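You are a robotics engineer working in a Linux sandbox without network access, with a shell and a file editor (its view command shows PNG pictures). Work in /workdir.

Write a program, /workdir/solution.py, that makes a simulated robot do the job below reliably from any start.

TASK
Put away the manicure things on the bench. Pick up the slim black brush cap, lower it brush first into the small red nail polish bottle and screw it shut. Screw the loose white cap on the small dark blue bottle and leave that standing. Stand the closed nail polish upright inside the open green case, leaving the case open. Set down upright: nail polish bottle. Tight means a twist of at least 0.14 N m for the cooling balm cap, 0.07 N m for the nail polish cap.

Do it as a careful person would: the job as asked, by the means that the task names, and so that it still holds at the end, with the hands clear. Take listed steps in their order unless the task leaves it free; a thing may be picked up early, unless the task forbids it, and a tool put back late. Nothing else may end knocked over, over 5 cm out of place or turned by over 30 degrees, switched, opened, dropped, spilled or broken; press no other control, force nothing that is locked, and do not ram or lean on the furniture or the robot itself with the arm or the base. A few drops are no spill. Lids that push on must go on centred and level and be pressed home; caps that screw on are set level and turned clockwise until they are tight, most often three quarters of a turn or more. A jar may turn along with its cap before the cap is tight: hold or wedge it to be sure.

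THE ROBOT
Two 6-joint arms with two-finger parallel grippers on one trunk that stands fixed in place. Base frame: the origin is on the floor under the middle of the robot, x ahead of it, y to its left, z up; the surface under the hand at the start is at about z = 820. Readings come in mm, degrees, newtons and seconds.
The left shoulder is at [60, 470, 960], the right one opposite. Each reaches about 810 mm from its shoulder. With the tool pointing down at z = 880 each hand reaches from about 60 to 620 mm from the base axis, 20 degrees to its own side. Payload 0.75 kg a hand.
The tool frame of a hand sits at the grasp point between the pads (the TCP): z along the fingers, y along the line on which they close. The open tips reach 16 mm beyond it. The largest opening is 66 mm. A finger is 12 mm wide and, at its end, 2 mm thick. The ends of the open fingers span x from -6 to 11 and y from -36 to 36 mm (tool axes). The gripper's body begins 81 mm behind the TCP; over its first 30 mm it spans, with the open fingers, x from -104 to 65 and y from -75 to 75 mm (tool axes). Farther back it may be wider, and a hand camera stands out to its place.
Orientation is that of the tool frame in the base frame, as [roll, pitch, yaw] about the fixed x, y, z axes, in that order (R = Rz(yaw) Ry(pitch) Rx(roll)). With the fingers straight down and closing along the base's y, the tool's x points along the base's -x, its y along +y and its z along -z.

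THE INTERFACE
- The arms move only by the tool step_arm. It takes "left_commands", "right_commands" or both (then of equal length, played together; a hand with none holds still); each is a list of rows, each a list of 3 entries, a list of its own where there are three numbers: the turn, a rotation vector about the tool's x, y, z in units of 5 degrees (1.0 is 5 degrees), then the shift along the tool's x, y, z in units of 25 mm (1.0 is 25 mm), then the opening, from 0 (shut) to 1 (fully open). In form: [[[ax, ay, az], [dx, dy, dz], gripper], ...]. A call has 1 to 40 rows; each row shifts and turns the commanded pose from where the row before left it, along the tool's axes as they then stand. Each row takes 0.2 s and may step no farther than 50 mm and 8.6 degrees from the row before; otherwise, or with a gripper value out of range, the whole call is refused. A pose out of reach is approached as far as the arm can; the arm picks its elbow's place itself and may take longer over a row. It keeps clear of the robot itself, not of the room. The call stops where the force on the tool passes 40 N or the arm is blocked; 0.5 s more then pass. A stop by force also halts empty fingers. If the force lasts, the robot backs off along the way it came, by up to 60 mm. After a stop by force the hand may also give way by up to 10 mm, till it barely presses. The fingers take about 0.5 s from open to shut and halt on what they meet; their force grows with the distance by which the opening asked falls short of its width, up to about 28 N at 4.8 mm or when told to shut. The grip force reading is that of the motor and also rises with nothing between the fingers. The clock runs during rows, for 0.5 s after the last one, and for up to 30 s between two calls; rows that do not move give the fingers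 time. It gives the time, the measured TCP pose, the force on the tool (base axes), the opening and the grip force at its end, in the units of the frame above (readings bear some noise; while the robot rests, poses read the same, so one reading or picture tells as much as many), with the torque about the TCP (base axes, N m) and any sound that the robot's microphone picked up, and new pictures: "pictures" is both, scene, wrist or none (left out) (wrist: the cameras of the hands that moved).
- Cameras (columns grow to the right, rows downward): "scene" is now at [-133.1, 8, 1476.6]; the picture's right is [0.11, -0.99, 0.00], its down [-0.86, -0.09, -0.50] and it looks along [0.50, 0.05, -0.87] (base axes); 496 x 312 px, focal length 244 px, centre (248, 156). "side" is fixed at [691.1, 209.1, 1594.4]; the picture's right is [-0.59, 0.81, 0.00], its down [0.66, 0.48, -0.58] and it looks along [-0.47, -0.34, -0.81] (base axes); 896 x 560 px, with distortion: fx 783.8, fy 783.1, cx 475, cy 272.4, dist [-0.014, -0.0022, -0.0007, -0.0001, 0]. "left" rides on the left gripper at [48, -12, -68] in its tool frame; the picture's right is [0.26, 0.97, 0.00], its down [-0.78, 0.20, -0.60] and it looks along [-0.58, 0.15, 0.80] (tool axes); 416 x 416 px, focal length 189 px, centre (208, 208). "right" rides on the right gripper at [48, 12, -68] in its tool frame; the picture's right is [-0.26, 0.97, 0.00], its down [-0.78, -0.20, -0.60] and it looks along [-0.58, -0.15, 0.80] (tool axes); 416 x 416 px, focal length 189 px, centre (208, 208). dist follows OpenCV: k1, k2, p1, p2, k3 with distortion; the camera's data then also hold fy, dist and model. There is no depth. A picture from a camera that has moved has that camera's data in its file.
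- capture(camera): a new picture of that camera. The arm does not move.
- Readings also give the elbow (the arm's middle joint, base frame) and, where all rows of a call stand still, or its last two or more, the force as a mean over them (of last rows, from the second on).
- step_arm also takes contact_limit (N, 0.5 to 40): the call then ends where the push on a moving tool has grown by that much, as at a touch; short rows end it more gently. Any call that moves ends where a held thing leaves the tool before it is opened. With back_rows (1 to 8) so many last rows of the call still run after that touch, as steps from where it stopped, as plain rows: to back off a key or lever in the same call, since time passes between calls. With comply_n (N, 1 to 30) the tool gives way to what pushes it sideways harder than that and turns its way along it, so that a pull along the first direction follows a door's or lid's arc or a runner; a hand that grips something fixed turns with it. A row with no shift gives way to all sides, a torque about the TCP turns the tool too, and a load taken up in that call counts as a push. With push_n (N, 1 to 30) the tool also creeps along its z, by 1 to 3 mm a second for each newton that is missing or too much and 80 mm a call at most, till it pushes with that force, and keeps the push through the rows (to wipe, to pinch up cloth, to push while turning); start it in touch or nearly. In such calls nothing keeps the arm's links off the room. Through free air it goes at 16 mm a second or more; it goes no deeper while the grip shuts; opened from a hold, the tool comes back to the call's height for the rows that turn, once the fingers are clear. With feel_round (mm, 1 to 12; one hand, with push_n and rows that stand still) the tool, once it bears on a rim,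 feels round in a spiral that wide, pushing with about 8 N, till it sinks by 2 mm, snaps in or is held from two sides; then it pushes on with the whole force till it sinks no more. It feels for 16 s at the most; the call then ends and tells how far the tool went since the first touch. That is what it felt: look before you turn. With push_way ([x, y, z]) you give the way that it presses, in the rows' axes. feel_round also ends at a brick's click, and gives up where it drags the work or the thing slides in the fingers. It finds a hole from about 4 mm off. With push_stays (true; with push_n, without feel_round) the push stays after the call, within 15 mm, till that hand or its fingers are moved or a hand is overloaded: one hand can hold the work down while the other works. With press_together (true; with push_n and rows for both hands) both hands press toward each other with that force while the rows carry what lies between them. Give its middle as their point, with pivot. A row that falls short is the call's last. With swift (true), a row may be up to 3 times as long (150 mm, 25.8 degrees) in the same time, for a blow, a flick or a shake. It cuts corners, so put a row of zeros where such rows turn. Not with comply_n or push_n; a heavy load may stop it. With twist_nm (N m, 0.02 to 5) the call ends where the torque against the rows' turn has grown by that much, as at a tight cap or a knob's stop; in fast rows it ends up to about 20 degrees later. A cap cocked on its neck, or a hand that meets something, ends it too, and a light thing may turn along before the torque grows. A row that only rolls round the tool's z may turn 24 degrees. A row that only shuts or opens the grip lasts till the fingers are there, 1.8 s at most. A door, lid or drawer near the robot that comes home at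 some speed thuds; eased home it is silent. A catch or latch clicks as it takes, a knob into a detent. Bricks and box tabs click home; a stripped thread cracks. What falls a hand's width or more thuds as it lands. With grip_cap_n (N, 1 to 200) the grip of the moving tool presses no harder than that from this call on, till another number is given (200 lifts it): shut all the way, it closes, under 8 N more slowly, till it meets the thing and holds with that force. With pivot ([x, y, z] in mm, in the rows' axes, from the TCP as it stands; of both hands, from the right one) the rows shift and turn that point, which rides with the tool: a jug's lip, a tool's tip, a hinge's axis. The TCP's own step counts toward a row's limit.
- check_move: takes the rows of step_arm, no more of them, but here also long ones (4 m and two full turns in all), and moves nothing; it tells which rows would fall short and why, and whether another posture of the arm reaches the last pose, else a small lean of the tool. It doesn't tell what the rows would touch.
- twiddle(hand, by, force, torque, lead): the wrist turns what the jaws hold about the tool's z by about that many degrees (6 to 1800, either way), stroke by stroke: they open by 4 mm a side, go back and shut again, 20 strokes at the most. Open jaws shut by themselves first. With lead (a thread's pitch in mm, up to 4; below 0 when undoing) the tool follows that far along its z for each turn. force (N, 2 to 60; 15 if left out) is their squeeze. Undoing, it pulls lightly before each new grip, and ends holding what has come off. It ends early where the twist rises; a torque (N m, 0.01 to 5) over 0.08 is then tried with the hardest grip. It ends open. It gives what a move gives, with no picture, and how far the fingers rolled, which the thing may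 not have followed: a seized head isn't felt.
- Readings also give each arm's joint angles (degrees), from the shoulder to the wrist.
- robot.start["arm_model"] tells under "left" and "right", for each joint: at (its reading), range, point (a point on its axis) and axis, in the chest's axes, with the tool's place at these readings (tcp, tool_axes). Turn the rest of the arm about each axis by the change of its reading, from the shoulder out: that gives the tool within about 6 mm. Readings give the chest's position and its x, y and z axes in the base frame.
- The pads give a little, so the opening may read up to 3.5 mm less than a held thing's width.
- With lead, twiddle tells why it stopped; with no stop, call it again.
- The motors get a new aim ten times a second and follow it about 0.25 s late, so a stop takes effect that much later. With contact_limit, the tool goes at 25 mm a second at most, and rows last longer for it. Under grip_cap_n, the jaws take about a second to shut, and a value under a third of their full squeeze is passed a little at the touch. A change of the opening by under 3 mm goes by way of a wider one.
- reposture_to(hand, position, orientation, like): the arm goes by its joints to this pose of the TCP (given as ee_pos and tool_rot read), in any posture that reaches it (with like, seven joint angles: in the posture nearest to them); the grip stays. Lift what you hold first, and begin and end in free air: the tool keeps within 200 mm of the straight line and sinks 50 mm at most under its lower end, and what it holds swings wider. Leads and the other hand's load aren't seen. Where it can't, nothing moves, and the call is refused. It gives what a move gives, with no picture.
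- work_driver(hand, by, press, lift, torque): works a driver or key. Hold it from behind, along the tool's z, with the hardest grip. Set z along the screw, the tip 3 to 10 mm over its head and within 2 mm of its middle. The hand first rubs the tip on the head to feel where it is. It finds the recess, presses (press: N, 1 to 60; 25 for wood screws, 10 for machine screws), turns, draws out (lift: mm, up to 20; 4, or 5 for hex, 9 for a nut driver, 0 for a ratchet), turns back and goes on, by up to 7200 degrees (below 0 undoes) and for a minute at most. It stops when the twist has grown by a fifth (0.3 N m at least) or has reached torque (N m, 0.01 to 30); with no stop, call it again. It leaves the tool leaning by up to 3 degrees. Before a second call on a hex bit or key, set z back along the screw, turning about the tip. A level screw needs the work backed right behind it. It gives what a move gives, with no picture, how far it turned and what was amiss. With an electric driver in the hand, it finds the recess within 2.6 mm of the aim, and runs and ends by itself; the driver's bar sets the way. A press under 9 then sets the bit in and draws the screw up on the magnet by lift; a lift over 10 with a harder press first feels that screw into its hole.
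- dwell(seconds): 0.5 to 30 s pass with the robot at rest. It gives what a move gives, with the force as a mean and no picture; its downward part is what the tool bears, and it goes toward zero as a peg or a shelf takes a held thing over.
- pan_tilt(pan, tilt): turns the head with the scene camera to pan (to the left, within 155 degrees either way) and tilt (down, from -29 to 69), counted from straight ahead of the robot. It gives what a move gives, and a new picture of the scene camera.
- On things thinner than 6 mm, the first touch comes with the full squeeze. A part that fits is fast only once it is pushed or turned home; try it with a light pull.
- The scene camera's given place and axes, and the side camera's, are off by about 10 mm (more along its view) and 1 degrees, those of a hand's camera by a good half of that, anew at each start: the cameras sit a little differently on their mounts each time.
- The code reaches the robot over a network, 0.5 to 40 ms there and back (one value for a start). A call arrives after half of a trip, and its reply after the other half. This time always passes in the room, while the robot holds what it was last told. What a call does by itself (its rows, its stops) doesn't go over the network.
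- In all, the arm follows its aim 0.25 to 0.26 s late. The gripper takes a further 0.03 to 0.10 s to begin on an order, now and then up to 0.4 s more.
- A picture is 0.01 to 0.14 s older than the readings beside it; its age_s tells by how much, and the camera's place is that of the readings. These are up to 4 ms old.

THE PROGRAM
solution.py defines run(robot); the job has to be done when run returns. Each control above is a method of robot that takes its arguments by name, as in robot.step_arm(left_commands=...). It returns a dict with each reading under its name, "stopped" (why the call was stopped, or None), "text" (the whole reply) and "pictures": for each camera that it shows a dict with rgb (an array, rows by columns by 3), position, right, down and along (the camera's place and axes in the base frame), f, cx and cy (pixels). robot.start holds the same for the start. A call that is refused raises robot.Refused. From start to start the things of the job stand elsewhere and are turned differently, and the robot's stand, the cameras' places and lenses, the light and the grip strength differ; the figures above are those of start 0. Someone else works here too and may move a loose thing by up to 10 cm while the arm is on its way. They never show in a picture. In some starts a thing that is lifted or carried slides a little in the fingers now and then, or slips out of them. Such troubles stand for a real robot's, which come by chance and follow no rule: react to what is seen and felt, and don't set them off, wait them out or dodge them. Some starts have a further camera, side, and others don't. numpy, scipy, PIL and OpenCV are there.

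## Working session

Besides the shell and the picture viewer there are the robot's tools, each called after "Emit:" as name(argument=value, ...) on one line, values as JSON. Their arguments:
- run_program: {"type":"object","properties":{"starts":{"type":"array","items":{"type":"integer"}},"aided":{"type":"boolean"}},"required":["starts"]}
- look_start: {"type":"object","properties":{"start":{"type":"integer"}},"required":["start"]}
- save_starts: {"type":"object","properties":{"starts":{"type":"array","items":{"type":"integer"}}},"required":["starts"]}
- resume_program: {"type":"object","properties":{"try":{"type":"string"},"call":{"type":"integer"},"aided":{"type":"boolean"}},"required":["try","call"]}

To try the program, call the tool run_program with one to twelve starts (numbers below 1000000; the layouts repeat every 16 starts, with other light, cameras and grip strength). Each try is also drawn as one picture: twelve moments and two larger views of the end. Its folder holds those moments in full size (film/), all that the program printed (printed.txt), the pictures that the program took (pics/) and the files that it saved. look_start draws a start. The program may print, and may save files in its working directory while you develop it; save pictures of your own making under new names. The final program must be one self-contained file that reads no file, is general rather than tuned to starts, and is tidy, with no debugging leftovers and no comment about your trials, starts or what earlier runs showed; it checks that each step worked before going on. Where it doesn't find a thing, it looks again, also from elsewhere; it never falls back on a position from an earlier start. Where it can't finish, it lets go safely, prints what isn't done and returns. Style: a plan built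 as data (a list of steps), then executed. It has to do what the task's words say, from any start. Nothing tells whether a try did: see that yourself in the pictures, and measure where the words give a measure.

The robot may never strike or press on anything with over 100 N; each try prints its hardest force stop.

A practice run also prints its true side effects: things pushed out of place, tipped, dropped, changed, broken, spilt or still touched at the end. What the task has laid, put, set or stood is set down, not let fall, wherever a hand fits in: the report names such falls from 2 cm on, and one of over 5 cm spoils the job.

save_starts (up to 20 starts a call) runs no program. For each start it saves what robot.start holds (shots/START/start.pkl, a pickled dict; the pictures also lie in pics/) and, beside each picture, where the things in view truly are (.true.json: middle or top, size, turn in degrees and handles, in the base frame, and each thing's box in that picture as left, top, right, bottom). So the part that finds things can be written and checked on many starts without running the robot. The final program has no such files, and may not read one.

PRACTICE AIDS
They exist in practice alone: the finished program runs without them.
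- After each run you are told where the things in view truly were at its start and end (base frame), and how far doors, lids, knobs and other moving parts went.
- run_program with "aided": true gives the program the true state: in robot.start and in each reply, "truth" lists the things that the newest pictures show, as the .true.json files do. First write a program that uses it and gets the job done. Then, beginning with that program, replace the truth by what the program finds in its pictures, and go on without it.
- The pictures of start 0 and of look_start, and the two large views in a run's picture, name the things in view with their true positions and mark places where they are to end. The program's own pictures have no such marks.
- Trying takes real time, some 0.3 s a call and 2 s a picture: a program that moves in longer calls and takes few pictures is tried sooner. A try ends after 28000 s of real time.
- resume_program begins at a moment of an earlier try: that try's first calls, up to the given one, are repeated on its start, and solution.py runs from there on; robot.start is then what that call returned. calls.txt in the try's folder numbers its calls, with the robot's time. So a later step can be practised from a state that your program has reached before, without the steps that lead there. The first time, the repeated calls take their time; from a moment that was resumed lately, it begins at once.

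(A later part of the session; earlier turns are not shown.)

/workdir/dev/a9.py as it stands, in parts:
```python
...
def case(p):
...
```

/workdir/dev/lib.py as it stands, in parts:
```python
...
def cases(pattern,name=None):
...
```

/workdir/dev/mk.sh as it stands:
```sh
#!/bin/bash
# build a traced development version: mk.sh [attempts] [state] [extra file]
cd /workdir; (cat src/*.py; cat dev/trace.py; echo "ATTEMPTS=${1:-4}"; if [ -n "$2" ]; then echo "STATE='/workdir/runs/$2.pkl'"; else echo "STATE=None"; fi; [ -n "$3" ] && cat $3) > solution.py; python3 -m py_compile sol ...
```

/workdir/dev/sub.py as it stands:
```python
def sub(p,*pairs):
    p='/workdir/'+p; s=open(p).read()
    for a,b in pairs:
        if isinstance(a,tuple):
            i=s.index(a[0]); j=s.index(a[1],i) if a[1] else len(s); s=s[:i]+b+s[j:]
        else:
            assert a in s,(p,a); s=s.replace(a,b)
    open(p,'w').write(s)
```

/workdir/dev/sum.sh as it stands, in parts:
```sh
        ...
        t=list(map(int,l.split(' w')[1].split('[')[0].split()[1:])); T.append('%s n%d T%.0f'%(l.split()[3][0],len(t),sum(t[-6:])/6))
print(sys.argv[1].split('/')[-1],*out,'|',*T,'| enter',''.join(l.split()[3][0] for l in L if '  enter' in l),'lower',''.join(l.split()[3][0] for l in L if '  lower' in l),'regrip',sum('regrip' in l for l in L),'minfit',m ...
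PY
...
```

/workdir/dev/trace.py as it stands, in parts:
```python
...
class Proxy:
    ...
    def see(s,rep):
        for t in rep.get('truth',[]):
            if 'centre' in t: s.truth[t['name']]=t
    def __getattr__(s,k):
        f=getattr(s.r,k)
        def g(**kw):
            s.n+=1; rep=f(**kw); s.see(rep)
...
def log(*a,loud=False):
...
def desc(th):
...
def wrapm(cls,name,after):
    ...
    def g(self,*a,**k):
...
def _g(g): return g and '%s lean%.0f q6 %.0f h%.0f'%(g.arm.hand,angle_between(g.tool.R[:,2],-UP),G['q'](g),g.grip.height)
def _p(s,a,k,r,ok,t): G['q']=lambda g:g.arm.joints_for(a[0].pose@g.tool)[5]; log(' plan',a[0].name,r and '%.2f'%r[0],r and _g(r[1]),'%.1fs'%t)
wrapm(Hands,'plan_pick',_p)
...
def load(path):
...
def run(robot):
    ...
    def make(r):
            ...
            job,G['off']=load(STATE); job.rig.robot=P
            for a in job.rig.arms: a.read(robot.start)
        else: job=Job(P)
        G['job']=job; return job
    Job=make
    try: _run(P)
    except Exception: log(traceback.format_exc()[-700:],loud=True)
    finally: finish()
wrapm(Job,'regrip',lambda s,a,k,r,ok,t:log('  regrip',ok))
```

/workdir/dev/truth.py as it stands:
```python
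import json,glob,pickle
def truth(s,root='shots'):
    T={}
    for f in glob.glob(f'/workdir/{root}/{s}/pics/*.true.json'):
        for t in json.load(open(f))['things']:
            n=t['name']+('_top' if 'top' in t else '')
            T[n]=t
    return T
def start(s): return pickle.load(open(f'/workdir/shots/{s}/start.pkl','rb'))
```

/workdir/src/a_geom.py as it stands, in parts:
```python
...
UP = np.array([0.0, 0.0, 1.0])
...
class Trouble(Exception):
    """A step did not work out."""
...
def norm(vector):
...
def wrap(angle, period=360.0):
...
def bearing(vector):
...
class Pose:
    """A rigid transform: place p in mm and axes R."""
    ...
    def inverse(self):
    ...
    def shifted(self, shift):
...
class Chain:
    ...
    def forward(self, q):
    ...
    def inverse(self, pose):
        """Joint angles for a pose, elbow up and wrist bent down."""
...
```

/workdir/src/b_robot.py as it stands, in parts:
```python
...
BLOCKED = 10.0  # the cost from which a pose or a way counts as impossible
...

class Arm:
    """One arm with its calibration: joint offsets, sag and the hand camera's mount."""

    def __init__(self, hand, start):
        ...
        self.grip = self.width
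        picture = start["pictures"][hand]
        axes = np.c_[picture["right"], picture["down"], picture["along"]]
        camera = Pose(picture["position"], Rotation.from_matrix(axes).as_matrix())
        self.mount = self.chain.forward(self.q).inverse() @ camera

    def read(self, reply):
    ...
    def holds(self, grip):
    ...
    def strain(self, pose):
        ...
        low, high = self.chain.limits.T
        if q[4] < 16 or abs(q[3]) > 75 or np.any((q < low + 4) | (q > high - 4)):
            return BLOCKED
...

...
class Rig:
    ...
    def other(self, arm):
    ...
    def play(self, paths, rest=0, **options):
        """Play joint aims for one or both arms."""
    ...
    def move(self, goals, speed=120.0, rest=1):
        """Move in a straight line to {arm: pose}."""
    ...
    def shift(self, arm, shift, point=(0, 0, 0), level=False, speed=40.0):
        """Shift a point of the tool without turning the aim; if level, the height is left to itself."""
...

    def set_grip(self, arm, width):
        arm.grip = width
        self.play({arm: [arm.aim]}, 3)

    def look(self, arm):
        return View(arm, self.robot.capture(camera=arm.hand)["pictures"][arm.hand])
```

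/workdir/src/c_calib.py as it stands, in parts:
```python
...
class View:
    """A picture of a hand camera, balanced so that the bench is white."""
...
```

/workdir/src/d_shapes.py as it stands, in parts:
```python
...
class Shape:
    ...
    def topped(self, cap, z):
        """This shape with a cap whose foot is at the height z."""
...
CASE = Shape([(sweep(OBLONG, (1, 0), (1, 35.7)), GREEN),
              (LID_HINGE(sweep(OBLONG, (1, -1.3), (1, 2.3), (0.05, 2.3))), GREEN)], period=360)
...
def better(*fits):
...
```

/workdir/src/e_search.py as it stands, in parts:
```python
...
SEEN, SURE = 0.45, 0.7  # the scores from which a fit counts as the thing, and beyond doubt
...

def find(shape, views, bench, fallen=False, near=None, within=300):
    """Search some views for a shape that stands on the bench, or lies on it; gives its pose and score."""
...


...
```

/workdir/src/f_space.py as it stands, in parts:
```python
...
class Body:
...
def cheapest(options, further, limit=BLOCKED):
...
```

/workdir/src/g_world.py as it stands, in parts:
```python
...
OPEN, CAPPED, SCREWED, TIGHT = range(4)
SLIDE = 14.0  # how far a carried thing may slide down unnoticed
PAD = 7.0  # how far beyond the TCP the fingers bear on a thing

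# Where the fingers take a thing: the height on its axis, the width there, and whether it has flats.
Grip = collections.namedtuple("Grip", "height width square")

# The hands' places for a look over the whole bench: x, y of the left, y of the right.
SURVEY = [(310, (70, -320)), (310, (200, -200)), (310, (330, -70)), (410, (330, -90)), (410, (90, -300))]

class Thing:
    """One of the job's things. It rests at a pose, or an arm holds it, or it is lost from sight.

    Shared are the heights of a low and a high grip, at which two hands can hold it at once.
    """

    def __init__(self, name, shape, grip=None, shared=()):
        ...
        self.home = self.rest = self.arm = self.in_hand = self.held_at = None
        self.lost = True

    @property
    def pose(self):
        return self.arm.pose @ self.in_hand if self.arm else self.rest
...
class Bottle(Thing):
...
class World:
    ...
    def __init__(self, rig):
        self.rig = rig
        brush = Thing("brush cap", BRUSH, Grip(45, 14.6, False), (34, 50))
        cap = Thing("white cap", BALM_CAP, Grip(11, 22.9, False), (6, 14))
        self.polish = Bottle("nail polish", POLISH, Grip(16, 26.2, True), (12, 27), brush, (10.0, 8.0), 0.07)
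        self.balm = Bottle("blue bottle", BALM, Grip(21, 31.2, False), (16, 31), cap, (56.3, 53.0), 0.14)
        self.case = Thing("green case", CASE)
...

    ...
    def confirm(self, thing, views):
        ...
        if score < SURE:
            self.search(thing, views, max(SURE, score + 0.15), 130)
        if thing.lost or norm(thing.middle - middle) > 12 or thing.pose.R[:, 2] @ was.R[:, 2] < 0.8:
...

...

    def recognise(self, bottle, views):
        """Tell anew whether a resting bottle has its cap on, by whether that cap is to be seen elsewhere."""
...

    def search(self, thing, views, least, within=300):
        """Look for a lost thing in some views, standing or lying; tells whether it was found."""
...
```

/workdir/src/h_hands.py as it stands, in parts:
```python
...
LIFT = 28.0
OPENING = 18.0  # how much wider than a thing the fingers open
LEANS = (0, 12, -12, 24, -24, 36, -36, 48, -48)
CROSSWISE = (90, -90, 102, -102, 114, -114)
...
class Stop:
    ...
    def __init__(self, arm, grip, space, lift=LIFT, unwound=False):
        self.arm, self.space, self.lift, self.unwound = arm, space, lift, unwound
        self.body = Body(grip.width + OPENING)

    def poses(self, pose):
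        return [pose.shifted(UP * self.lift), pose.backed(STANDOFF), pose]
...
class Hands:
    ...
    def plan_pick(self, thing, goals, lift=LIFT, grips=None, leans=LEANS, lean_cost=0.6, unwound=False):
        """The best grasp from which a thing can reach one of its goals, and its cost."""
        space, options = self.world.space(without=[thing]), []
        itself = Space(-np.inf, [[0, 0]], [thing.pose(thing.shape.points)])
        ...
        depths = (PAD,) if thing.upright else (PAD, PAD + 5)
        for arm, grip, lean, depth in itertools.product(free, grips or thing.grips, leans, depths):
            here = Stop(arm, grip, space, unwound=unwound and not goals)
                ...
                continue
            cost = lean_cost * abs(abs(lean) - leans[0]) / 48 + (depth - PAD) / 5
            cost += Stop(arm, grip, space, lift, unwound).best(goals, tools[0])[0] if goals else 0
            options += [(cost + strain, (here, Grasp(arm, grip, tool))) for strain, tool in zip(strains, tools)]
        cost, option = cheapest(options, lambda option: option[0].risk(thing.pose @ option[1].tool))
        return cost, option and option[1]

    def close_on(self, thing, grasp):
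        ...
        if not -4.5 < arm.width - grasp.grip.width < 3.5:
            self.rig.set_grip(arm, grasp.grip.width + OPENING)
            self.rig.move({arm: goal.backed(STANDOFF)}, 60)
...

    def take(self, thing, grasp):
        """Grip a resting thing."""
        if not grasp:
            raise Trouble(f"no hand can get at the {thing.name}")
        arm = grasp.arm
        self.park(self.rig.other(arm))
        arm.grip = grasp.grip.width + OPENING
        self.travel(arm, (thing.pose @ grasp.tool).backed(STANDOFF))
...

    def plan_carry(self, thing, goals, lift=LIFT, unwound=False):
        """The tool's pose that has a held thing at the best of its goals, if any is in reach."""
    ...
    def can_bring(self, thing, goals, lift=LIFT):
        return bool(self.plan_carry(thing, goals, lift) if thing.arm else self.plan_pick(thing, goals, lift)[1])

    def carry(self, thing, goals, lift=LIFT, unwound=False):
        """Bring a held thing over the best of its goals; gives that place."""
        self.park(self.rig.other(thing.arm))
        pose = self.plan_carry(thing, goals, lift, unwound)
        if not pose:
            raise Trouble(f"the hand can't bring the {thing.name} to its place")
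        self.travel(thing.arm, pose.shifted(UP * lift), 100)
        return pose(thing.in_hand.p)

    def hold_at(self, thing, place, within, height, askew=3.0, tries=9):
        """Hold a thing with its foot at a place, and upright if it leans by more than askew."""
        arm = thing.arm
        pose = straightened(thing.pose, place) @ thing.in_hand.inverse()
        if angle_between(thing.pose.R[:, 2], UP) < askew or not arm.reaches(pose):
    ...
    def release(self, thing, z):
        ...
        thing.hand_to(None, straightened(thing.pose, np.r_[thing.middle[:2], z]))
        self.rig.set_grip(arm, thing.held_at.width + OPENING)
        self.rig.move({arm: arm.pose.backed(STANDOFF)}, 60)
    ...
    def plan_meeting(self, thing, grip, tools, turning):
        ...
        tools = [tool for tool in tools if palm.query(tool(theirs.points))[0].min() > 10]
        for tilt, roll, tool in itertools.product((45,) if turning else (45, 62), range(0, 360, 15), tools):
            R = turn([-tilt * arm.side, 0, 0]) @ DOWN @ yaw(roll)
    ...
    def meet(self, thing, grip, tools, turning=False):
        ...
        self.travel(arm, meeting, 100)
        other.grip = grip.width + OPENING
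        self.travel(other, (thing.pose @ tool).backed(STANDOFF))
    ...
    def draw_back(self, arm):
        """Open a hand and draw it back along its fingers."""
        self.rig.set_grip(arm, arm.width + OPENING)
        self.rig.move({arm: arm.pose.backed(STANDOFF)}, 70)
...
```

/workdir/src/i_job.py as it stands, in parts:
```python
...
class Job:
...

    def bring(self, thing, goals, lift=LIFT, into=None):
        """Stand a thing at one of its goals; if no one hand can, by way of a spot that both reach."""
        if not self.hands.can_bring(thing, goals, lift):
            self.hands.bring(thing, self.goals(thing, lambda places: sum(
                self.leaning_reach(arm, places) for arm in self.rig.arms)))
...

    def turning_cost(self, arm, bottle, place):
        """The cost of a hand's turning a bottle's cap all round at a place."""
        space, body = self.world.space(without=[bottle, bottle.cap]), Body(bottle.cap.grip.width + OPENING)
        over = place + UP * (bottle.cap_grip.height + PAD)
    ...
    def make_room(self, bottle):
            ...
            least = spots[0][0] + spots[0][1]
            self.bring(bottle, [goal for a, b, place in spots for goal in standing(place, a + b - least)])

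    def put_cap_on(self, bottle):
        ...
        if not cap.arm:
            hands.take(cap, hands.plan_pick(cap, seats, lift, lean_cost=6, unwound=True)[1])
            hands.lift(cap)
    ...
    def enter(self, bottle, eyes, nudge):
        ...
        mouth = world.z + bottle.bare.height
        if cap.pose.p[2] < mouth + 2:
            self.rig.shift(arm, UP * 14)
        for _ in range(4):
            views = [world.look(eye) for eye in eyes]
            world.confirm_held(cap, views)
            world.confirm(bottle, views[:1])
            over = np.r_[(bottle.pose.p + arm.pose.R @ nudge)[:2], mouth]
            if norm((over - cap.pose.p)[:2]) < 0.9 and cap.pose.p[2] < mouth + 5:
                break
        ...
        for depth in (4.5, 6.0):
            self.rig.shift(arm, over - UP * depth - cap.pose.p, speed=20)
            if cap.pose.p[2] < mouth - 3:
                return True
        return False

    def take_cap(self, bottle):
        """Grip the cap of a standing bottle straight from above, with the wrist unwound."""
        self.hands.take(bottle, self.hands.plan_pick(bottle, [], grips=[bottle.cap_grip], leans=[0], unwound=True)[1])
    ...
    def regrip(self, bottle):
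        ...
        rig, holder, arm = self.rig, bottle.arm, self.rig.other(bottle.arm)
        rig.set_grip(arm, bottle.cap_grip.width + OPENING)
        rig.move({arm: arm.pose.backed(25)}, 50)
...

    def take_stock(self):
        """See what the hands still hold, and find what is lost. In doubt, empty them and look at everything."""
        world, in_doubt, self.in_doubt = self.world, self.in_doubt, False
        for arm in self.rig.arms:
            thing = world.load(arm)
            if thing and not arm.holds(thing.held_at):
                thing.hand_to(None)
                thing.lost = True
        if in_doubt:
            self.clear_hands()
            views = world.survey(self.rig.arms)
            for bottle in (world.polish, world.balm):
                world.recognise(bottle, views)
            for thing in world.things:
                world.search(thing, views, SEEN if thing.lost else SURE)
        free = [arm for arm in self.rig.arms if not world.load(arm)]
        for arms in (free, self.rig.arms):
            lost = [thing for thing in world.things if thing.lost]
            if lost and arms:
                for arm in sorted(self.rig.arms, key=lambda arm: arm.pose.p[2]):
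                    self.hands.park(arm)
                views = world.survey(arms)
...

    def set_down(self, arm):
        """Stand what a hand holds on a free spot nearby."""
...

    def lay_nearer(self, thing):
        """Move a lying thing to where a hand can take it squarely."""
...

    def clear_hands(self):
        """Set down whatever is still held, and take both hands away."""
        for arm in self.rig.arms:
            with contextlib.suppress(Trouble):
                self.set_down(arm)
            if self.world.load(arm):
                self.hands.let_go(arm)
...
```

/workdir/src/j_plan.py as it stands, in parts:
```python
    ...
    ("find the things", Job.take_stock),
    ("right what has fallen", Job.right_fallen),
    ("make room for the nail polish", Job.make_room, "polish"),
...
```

```bash
cd /workdir; cp -r src dev/src_032; cd dev; cat > x.py <<'E'
from sub import sub
sub('src/b_robot.py',
("""        picture = start["pictures"][hand]
        axes = np.c_[picture["right"], picture["down"], picture["along"]]
        camera = Pose(picture["position"], Rotation.from_matrix(axes).as_matrix())
        self.mount = self.chain.forward(self.q).inverse() @ camera
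""","""        self.mount = self.chain.forward(self.q).inverse() @ camera_pose(start["pictures"][hand])
"""),
('''class Arm:
''','''def camera_pose(picture):
    axes = np.c_[picture["right"], picture["down"], picture["along"]]
    return Pose(picture["position"], Rotation.from_matrix(axes).as_matrix())


class Arm:
'''),
("abs(q[3]) > 75","abs(q[3]) > 90"),
(("    def look(self, arm):",None),'''    def look(self, arm):
        """A view from a hand's camera, whose place also tells how the arm has crept since its last move."""
        picture, aim = self.robot.capture(camera=arm.hand)["pictures"][arm.hand], arm.aim
        arm.q = arm.chain.inverse(camera_pose(picture) @ arm.mount.inverse())
        arm.slack = aim - arm.q
        return View(arm, picture)
'''))
sub('src/g_world.py',
(("# Where the fingers take a thing","# The hands' places"),'''PLAY, LEAST_PLAY = 18.0, 10.0  # how much wider than a thing the fingers open

'''),
('''class Thing:
''','''class Grip(collections.namedtuple("Grip", "height width square play", defaults=[False, PLAY])):
    """Where the fingers take a thing: the height on its axis, the width there, and whether it has flats."""

    @property
    def opening(self):
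        return self.width + self.play


class Thing:
'''),
("PAD = 7.0  # how far beyond the TCP the fingers bear on a thing\n\n","PAD = 7.0  # how far beyond the TCP the fingers bear on a thing\n"),
("""    Shared are the heights of a low and a high grip, at which two hands can hold it at once.
""","""    Shared are the heights of a low and a high grip, at which two hands can hold it at once.
    It is awkward once no hand could get at it.
"""),
("        self.lost = True\n\n    @property\n    def pose","        self.lost, self.awkward = True, False\n\n    @property\n    def pose"),
("Grip(45, 14.6, False), (34, 50)","Grip(45, 14.6), (33, 56)"),("Grip(11, 22.9, False)","Grip(11, 22.9)"),("Grip(21, 31.2, False)","Grip(21, 31.2)"),
("Grip(16, 26.2, True)","Grip(16, 26.2, square=True)"),
(("    def recognise",None),'''    def locate(self, shape, views, near, within):
        """The pose and score of a shape that stands or lies near a pose, or anywhere."""
        standing = find(shape, views, self.z, False, near and near.p, within)
        if standing[1] >= SURE or shape is CASE:
            return standing
        return better(standing, find(shape, views, self.z, True, near and near.p, within))

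    def recognise(self, bottle, views):
        """Tell anew whether a resting bottle has its cap on, by which of its two shapes fits the views better."""
        bare, capped = (self.locate(shape, views, bottle.pose, FALLEN_WITHIN)[1]
                        for shape in (bottle.bare, bottle.bare.topped(bottle.cap.shape, bottle.seat)))
        if bottle.stage > OPEN and bare > max(SURE, capped + 0.12):
            bottle.reach_stage(OPEN)
            bottle.cap.lost = True
        elif bottle.stage == OPEN and capped > max(SURE, bare + 0.05):
            bottle.reach_stage(CAPPED)

    def search(self, thing, views, least, within=FALLEN_WITHIN):
        """Look for a thing in some views; tells whether it was found."""
        pose, score = self.locate(thing.shape, views, thing.pose, within)
        if score >= least:
            thing.rest, thing.lost = pose, False
            if thing.home is None or thing.upright and not thing.held_at:
                thing.home = pose.p
        return score >= least
'''),
("max(SURE, score + 0.15), 130)","max(SURE, score + 0.15), MOVED_WITHIN)"),
("SLIDE = 14.0","MOVED_WITHIN, FALLEN_WITHIN = 130.0, 300.0  # how far a thing is looked for that was moved, or has fallen\nSLIDE = 14.0"),
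)
sub('src/e_search.py',("def find(shape, views, bench, fallen=False, near=None, within=300):","def find(shape, views, bench, fallen, near, within):"))
sub('src/h_hands.py',
("OPENING = 18.0  # how much wider than a thing the fingers open\n",""),
("Body(grip.width + OPENING)\n\n    def poses","Body(grip.opening)\n\n    def poses"),
("self.rig.set_grip(arm, grasp.grip.width + OPENING)","self.rig.set_grip(arm, grasp.grip.opening)"),
("arm.grip = grasp.grip.width + OPENING","arm.grip = grasp.grip.opening"),
("thing.held_at.width + OPENING","thing.held_at.opening"),
("Body(grip.width + OPENING)","Body(grip.opening)"),("other.grip = grip.width + OPENING","other.grip = grip.opening"),
("arm.width + OPENING","arm.width + PLAY"),
('''        """The best grasp from which a thing can reach one of its goals, and its cost."""
        space, options''','''        """The best grasp from which a thing can reach one of its goals, if there is one."""
        grips = [grip._replace(play=play) for grip in grips or thing.grips for play in (PLAY, LEAST_PLAY)]
        space, options'''),
("itertools.product(free, grips or thing.grips, leans, depths)","itertools.product(free, grips, leans, depths)"),
("/ 48 + (depth - PAD) / 5\n","/ 48 + (depth - PAD) / 5 + (PLAY - grip.play) / 4\n"),
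("""        cost, option = cheapest(options, lambda option: option[0].risk(thing.pose @ option[1].tool))
        return cost, option and option[1]
""","""        option = cheapest(options, lambda option: option[0].risk(thing.pose @ option[1].tool))[1]
        return option and option[1]
"""),
("""        if not grasp:
""","""        if not grasp:
            thing.awkward = True
"""),
(("    def plan_carry","    def hold_at"),'''    def carry(self, thing, goals, lift=LIFT, unwound=False):
        """Bring a held thing over the best of its goals; gives that place."""
        arm = thing.arm
        self.park(self.rig.other(arm))
        stop = Stop(arm, thing.held_at, self.world.space(without=[thing]), lift, unwound)
        pose = stop.best(goals, thing.in_hand.inverse())[1]
        if not pose:
            thing.awkward = True
            raise Trouble(f"the hand can't bring the {thing.name} to its place")
        self.travel(arm, pose.shifted(UP * lift), 100)
        return pose(thing.in_hand.p)

'''),
("self.plan_pick(thing, goals, lift)[1])","self.plan_pick(thing, goals, lift))"),
("(45,) if turning else (45, 62)","(45,) if turning else (45, 57)"),
)
sub('src/i_job.py',
("Body(bottle.cap.grip.width + OPENING)","Body(bottle.cap.grip.opening)"),("bottle.cap_grip.width + OPENING","bottle.cap_grip.opening"),
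(("    def bring(self, thing","    def turning_cost"),""),("self.bring(","self.hands.bring("),
("unwound=True)[1])","unwound=True))"),
("""            views = [world.look(eye) for eye in eyes]
            world.confirm_held(cap, views)
""","""            views = [world.look(eye) for eye in eyes]
            if cap.pose.p[2] < mouth - 3:
                return True
            world.confirm_held(cap, views)
"""),
("""        if cap.pose.p[2] < mouth + 2:
            self.rig.shift(arm, UP * 14)
        for _ in range(4):
""","""        for _ in range(4):
"""),
("""            self.rig.shift(arm, over - UP * depth - cap.pose.p, speed=20)
            if cap.pose.p[2] < mouth - 3:
                return True
        return False
""","""            self.rig.shift(arm, over - UP * depth - cap.pose.p, speed=20)
            self.rig.pause(arm)
            if cap.pose.p[2] < mouth - 3:
                return True
        self.rig.shift(arm, UP * 14)
        return False
"""),
(("    def take_stock","    def set_down"),'''    def take_stock(self):
        """See what the hands still hold, and find what is lost. In doubt, empty them and look in any case."""
        world = self.world
        for arm in self.rig.arms:
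            thing = world.load(arm)
            if thing and not arm.holds(thing.held_at):
                thing.hand_to(None)
                thing.lost = True
        if self.in_doubt:
            self.clear_hands()
        for arms in ([arm for arm in self.rig.arms if not world.load(arm)], self.rig.arms):
            if arms and (self.in_doubt or any(thing.lost for thing in world.things)):
                self.in_doubt = False
                for arm in sorted(self.rig.arms, key=lambda arm: arm.pose.p[2]):
                    self.hands.park(arm)
                world.find_all(world.survey(arms))
        for thing in world.things:
            if thing.lost:
                raise Trouble(f"the {thing.name} is nowhere to be seen")

'''),
(("    def lay_nearer","    def clear_hands"),'''    def move_aside(self, thing):
        """Move a thing, standing or lying, to a roomy spot between the arms; tells whether a hand could get it."""
        hands = self.hands
        goals = self.goals(thing, lambda places: sum(self.leaning_reach(arm, places) for arm in self.rig.arms)
                           + BLOCKED * (np.linalg.norm((places - thing.middle)[:, :2], axis=1) < 30))
        if not thing.arm:
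            grasp = (hands.plan_pick(thing, goals) if thing.upright else
                     hands.plan_pick(thing, [], grips=thing.shared + thing.grips, leans=CROSSWISE + SLANTING))
            if not grasp:
                return False
            hands.take(thing, grasp)
            hands.lift(thing)
        if thing.pose.R[2, 2] > 0.5:
            hands.bring(thing, goals)
        else:
            lying = Pose(UP * thing.shape.radius, thing.pose.R) @ Pose(-thing.shape.middle)
            hands.carry(thing, [(cost, goal @ lying) for cost, goal in goals])
            hands.let_go(thing.arm)
        return True

    def free_up(self):
        """Move aside what no hand could get at, or else the nearest thing that crowds it."""
        movable = [thing for thing in self.world.things if thing.grip]
        for thing in movable:
            if thing.awkward:
                for arm in self.rig.arms:
                    if arm is not thing.arm:
                        self.set_down(arm)
                thing.awkward = False
                gaps = {other: norm(other.middle - thing.middle) for other in movable}
                any(self.move_aside(other) for other in sorted(gaps, key=gaps.get) if gaps[other] < 120)

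    def right_fallen(self):
        """Pick up what lies on its side, and turn it upright by passing it to the other hand."""
        hands = self.hands
        for thing in self.world.things:
            if not thing.arm and not thing.upright:
                for arm in self.rig.arms:
                    self.set_down(arm)
                hands.take(thing, hands.plan_pick(thing, [], grips=thing.shared[:1], leans=CROSSWISE))
                hands.lift(thing)
            if thing.held_crosswise:
                hands.hand_over(thing)
                if isinstance(thing, Bottle):
                    self.set_down(thing.arm)

'''))
sub('src/b_robot.py',
('''    def set_grip(self, arm, width):
        arm.grip = width
        self.play({arm: [arm.aim]}, 3)
''','''    def pause(self, arm):
        self.play({arm: [arm.aim]}, 3)

    def set_grip(self, arm, width):
        arm.grip = width
        self.pause(arm)
'''))
sub('src/g_world.py',
('''    def search(self, thing''','''    def find_all(self, views):
        """Find anew whatever no hand holds."""
        for bottle in (self.polish, self.balm):
            if not bottle.arm and not bottle.cap.arm:
                self.recognise(bottle, views)
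        for thing in self.things:
            if not thing.arm:
                self.search(thing, views, *((SEEN, FALLEN_WITHIN) if thing.lost else (SURE, MOVED_WITHIN)))

    def search(self, thing'''))
sub('src/j_plan.py',('''    ("right what''','''    ("free up what no hand could get at", Job.free_up),
    ("right what'''))
sub('dev/trace.py',
("log(' plan',a[0].name,r and '%.2f'%r[0],r and _g(r[1]),'%.1fs'%t)","log(' plan',a[0].name,_g(r),r and r.grip.play,'%.1fs'%t)"),
("""            if 'centre' in t: s.truth[t['name']]=t""","""            if 'centre' in t:
                o=s.truth.get(t['name'])
                if o and 'tip' not in t['name'] and not t['name'].startswith(('nail polish','cooling')) and (norm(np.subtract(t['centre'],o['centre']))>1.5 or abs(wrap(t.get('yaw',0)-o.get('yaw',0)))>2): log('MOVED',t['name'],o['centre'],t['centre'])
                s.truth[t['name']]=t"""),
("wrapm(Job,'regrip'","wrapm(Job,'move_aside',lambda s,a,k,r,ok,t:log('  aside',a[0].name,r))\nwrapm(Job,'regrip'"))
sub('dev/sum.sh',("'TROUBLE' in l or","'TROUBLE' in l or 'MOVED' in l or"))
E
python3 x.py; grep -n "OPENING\|\[1\])" ../src/h_hands.py ../src/i_job.py | cut -c1-140; python3 - <<'E'
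from lib import *
import pickle
t=pickle.load(open('/workdir/runs/032_start50/cases.pkl','rb'))[0]['truth']; print(t)
E
```

```text
../src/h_hands.py:267:        around = bearing(thing.in_hand.R[1])
../src/i_job.py:84:        spots = sorted(spots, key=lambda spot: spot[0] + spot[1])[:3]
../src/i_job.py:267:        return not bottle.arm and bottle.upright and abs(place[0]) < 36 and abs(place[1]) < 20
{'name': 'nail polish cap', 'centre': [450.0, -200.0, 850.0], 'size': [15.0, 15.0, 60.0], 'yaw': -90.0, 'tilt': 0, 'foot_top_z': [820.0, 880.0]}
```

```bash
cd /workdir/dev; cat > x.py <<'E'
from sub import sub
sub('dev/trace.py',("            for a in job.rig.arms: a.read(robot.start)\n","""            for a in job.rig.arms: a.read(robot.start)
            new=World(job.rig); w=job.world
            for o,n in zip((w.polish,w.balm,w.case,w.polish.cap,w.balm.cap),(new.polish,new.balm,new.case,new.polish.cap,new.balm.cap)):
                o.shared=n.shared
                for k,v in n.__dict__.items(): o.__dict__.setdefault(k,v)
"""))
E
python3 x.py; cat > e18.py <<'E'
def experiment(job):
    for k in range(4):
        try: job.move_aside(job.world.polish.cap)
        except Trouble as e: print(e); break
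        print(desc(job.world.polish.cap))
PLAN=[('exp',experiment)]
E
cd ..; dev/mk.sh 1 032_start50/state_24 dev/e18.py
```

```text
(no output)
```

Emit:
resume_program(try="032_start50", call=24, aided=true)

```text
start 50: the program ran to its end; ended at 52 s after 19 calls; force stops 0; side effects: none; picture: runs/035_start50/film.png
truly, at the start (base frame, mm): nail polish bottle middle [434.0, -89.0, 837.0], turned 98.0 degrees; cooling balm bottle middle [484.0, -51.0, 854.0], turned -102.0 degrees; travel soap case top [477.0, 217.0, 823.0], turned -66.0 degrees; nail polish cap middle [450.0, -200.0, 850.0], turned -90.0 degrees; cooling balm cap middle [390.0, 0.0, 829.0], turned -90.0 degrees; lipstick cap middle [590.0, -270.0, 871.0], turned -90.0 degrees; lipstick middle [590.0, -270.0, 853.0], turned -90.0 degrees; makeup sponge middle [605.0, -200.0, 834.0]; travel soap case middle [477.0, 217.0, 838.0], turned -66.0 degrees; travel soap case lid middle [524.0, 238.0, 887.0], turned to 120.0 degrees (shut 0.0, open 140.0); hand soap pump middle [604.0, 250.0, 975.0], slid to -0.0 (shut 0.0, open 12.0); wax pot middle [640.0, -72.0, 864.0], turned -110.0 degrees; towel tongs middle [572.0, -455.0, 828.0], turned -90.0 degrees; face cream lid middle [730.0, -220.0, 866.0], turned -90.0 degrees; face cream jar middle [730.0, -220.0, 844.0], turned -90.0 degrees; sprung arm of the tongs middle [598.0, -470.0, 828.0], turned to 12.0 degrees (shut 0.0, open 12.0)
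truly, at the end (base frame, mm): nail polish bottle middle [434.0, -89.0, 837.0], turned 98.0 degrees; cooling balm bottle middle [484.0, -51.0, 854.0], turned -102.0 degrees; travel soap case top [477.0, 217.0, 823.0], turned -66.0 degrees; nail polish cap middle [312.0, -11.0, 828.0], turned -23.0 degrees; cooling balm cap middle [390.0, 0.0, 829.0], turned -90.0 degrees; travel soap case middle [477.0, 217.0, 838.0], turned -66.0 degrees; travel soap case lid middle [524.0, 238.0, 887.0], turned to 120.0 degrees (shut 0.0, open 140.0); mouthwash cap middle [605.0, 370.0, 982.0], turned -90.0 degrees; mouthwash bottle middle [605.0, 370.0, 904.0], turned -90.0 degrees; hand soap pump middle [604.0, 250.0, 975.0], slid to -0.0 (shut 0.0, open 12.0); wax pot middle [640.0, -72.0, 864.0], turned -110.0 degrees; middle bench drawer middle [510.0, 149.0, 669.0], slid to 0.0 (shut 0.0, open 400.0); makeup sponge middle [605.0, -200.0, 834.0]; toothbrush middle [575.0, 534.0, 827.0], turned -86.0 degrees; hand soap bottle middle [615.0, 250.0, 886.0], turned -90.0 degrees; lipstick cap middle [590.0, -270.0, 871.0], turned -90.0 degrees
truly, parts that move: travel soap case lid turns from 0 (shut) to 140 (open) degrees: 120 at the start, 120 to 120 on the way, 120 at the end; hand soap pump slides from 0 (shut) to 12 (open) mm: -0 at the start, -0 to -0 on the way, -0 at the end; sprung arm of the tongs turns from 0 (shut) to 12 (open) degrees: 12 at the start, 12 to 12 on the way, 12 at the end; right bench drawer slides from 0 (shut) to 400 (open) mm: 0 at the start, 0 to 0 on the way, 0 at the end; middle bench drawer slides from 0 (shut) to 400 (open) mm: 0 at the start, 0 to 0 on the way, 0 at the end
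the brush cap is not as it was
The job is done.
```

```bash
cd /workdir/dev; cat > x.py <<'E'
from sub import sub
sub('src/i_job.py',
("""        if self.in_doubt:
            self.clear_hands()
""","""        if self.in_doubt:
            self.empty_hands(but=[world.polish.cap])
"""),
(("    def free_up","    def right_fallen"),'''    def free_up(self):
        """Move aside what no hand could get at, or else the nearest thing that crowds it."""
        things, brush = self.world.things, self.world.polish.cap
        for thing in things:
            if thing.awkward:
                self.empty_hands(but=[thing, brush])
                thing.awkward = False
                gaps = {other: norm(other.middle - thing.middle) for other in things
                        if other.grip and not (other is brush and brush.upright)}
                any(self.move_aside(other) for other in sorted(gaps, key=gaps.get) if gaps[other] < 120)

'''),
("""                for arm in self.rig.arms:
                    self.set_down(arm)
                hands.take(thing, hands.plan_pick(thing, [], grips=thing.shared[:1]""","""                self.empty_hands()
                hands.take(thing, hands.plan_pick(thing, [], grips=thing.shared[:1]"""),
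("self.set_down(thing.arm)","self.set_down(thing)"),
(("    def set_down","    def move_aside"),'''    def set_down(self, thing):
        """Stand a held thing on a free spot near its first place."""
        self.hands.bring(thing, self.goals(thing, lambda places: (
            self.upright_reach(thing.arm, places, 130) + np.linalg.norm(places - thing.home, axis=1) / 200)))

    def empty_hands(self, but=()):
        """Set down what the hands hold. The brush cap won't stand, so it is best kept."""
        for thing in self.world.things:
            if thing.arm and thing not in but:
                with contextlib.suppress(Trouble):
                    self.set_down(thing)
                if thing.arm:
                    self.hands.let_go(thing.arm)

'''),
(("    def clear_hands",None),'''    def clear_hands(self):
        """Set down whatever is still held, and take both hands away."""
        self.empty_hands()
        for arm in self.rig.arms:
            self.hands.park(arm)
'''))
E
python3 x.py; cat > a43.py <<'E'
import lib; from a37 import *
for r in sorted(glob.glob('/workdir/runs/032_*')+glob.glob('/workdir/runs/029_*')+glob.glob('/workdir/runs/033_start6[123]')):
    job=load(r.split('/')[-1]+'/state_24'); w=job.world; h=job.hands; bad=[]; w.polish.cap.shared=World(job.rig).polish.cap.shared
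    for key,stage in (('polish',0),('brush',0),('polish',3),('balm',0)):
        th=w.polish.cap if key=='brush' else getattr(w,key); rest=th.rest
        if stage: th.reach_stage(3)
        for arm,lean in itertools.product(job.rig.arms,CROSSWISE):
            th.arm=arm; th.held_at=th.shared[0]; th.in_hand=grasp_pose(th.shared[0],0,lean).inverse()
            grip=max(th.grips+th.shared,key=lambda g:g.height); around=bearing(th.in_hand.R[1])
            try: h.plan_meeting(th,grip,[grasp_pose(grip,around+half,0) for half in (0,180)],False)
            except Trouble: bad.append('%s%d%s%d'%(key[:2],stage,arm.hand[0],lean))
        th.arm=None; th.rest=rest
    print(r[-2:],*bad,end=' | ')
E
time python3 a43.py
```

```text
42 po0l90 po0r90 ba0l90 ba0r90 | 43 po0l90 po0r90 ba0l90 ba0r90 | 44 po0l90 po0r90 ba0l90 ba0r90 | 45 po0l90 po0r90 ba0l90 ba0r90 | 46 po0l90 po0r90 ba0l90 ba0r90 | 48 po0l90 po0r90 ba0l90 ba0r90 | 49 po0l90 po0r90 ba0l90 ba0r90 | 50 po0l90 po0r90 ba0l90 ba0r90 | 51 po0l90 po0r90 ba0l90 ba0r90 | 52 po0l90 po0r90 ba0l90 ba0r90 | 53 po0l90 po0r90 ba0l90 ba0r90 | 54 po0l90 po0r90 ba0l90 ba0r90 | 55 po0l90 po0r90 ba0l90 ba0r90 | 56 po0l90 po0r90 ba0l90 ba0r90 | 61 po0l90 po0r90 ba0l90 ba0r90 | 62 po0l90 po0r90 ba0l90 ba0r90 | 63 po0l90 po0r90 ba0l90 ba0r90 | 
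real	1m19.511s
user	1m18.890s
sys	0m0.076s
```

```bash
cd /workdir; ls; wc -l src/*.py; cat dev/mk.sh
```

```text
__pycache__
dev
pics
runs
shots
solution.py
src
start0
v
  149 src/a_geom.py
  207 src/b_robot.py
  270 src/c_calib.py
  184 src/d_shapes.py
   92 src/e_search.py
   63 src/f_space.py
  240 src/g_world.py
  299 src/h_hands.py
  364 src/i_job.py
   53 src/j_plan.py
 1921 total
#!/bin/bash
# build a traced development version: mk.sh [attempts] [state] [extra file]
cd /workdir; (cat src/*.py; cat dev/trace.py; echo "ATTEMPTS=${1:-4}"; if [ -n "$2" ]; then echo "STATE='/workdir/runs/$2.pkl'"; else echo "STATE=None"; fi; [ -n "$3" ] && cat $3) > solution.py; python3 -m py_compile solution.py
```

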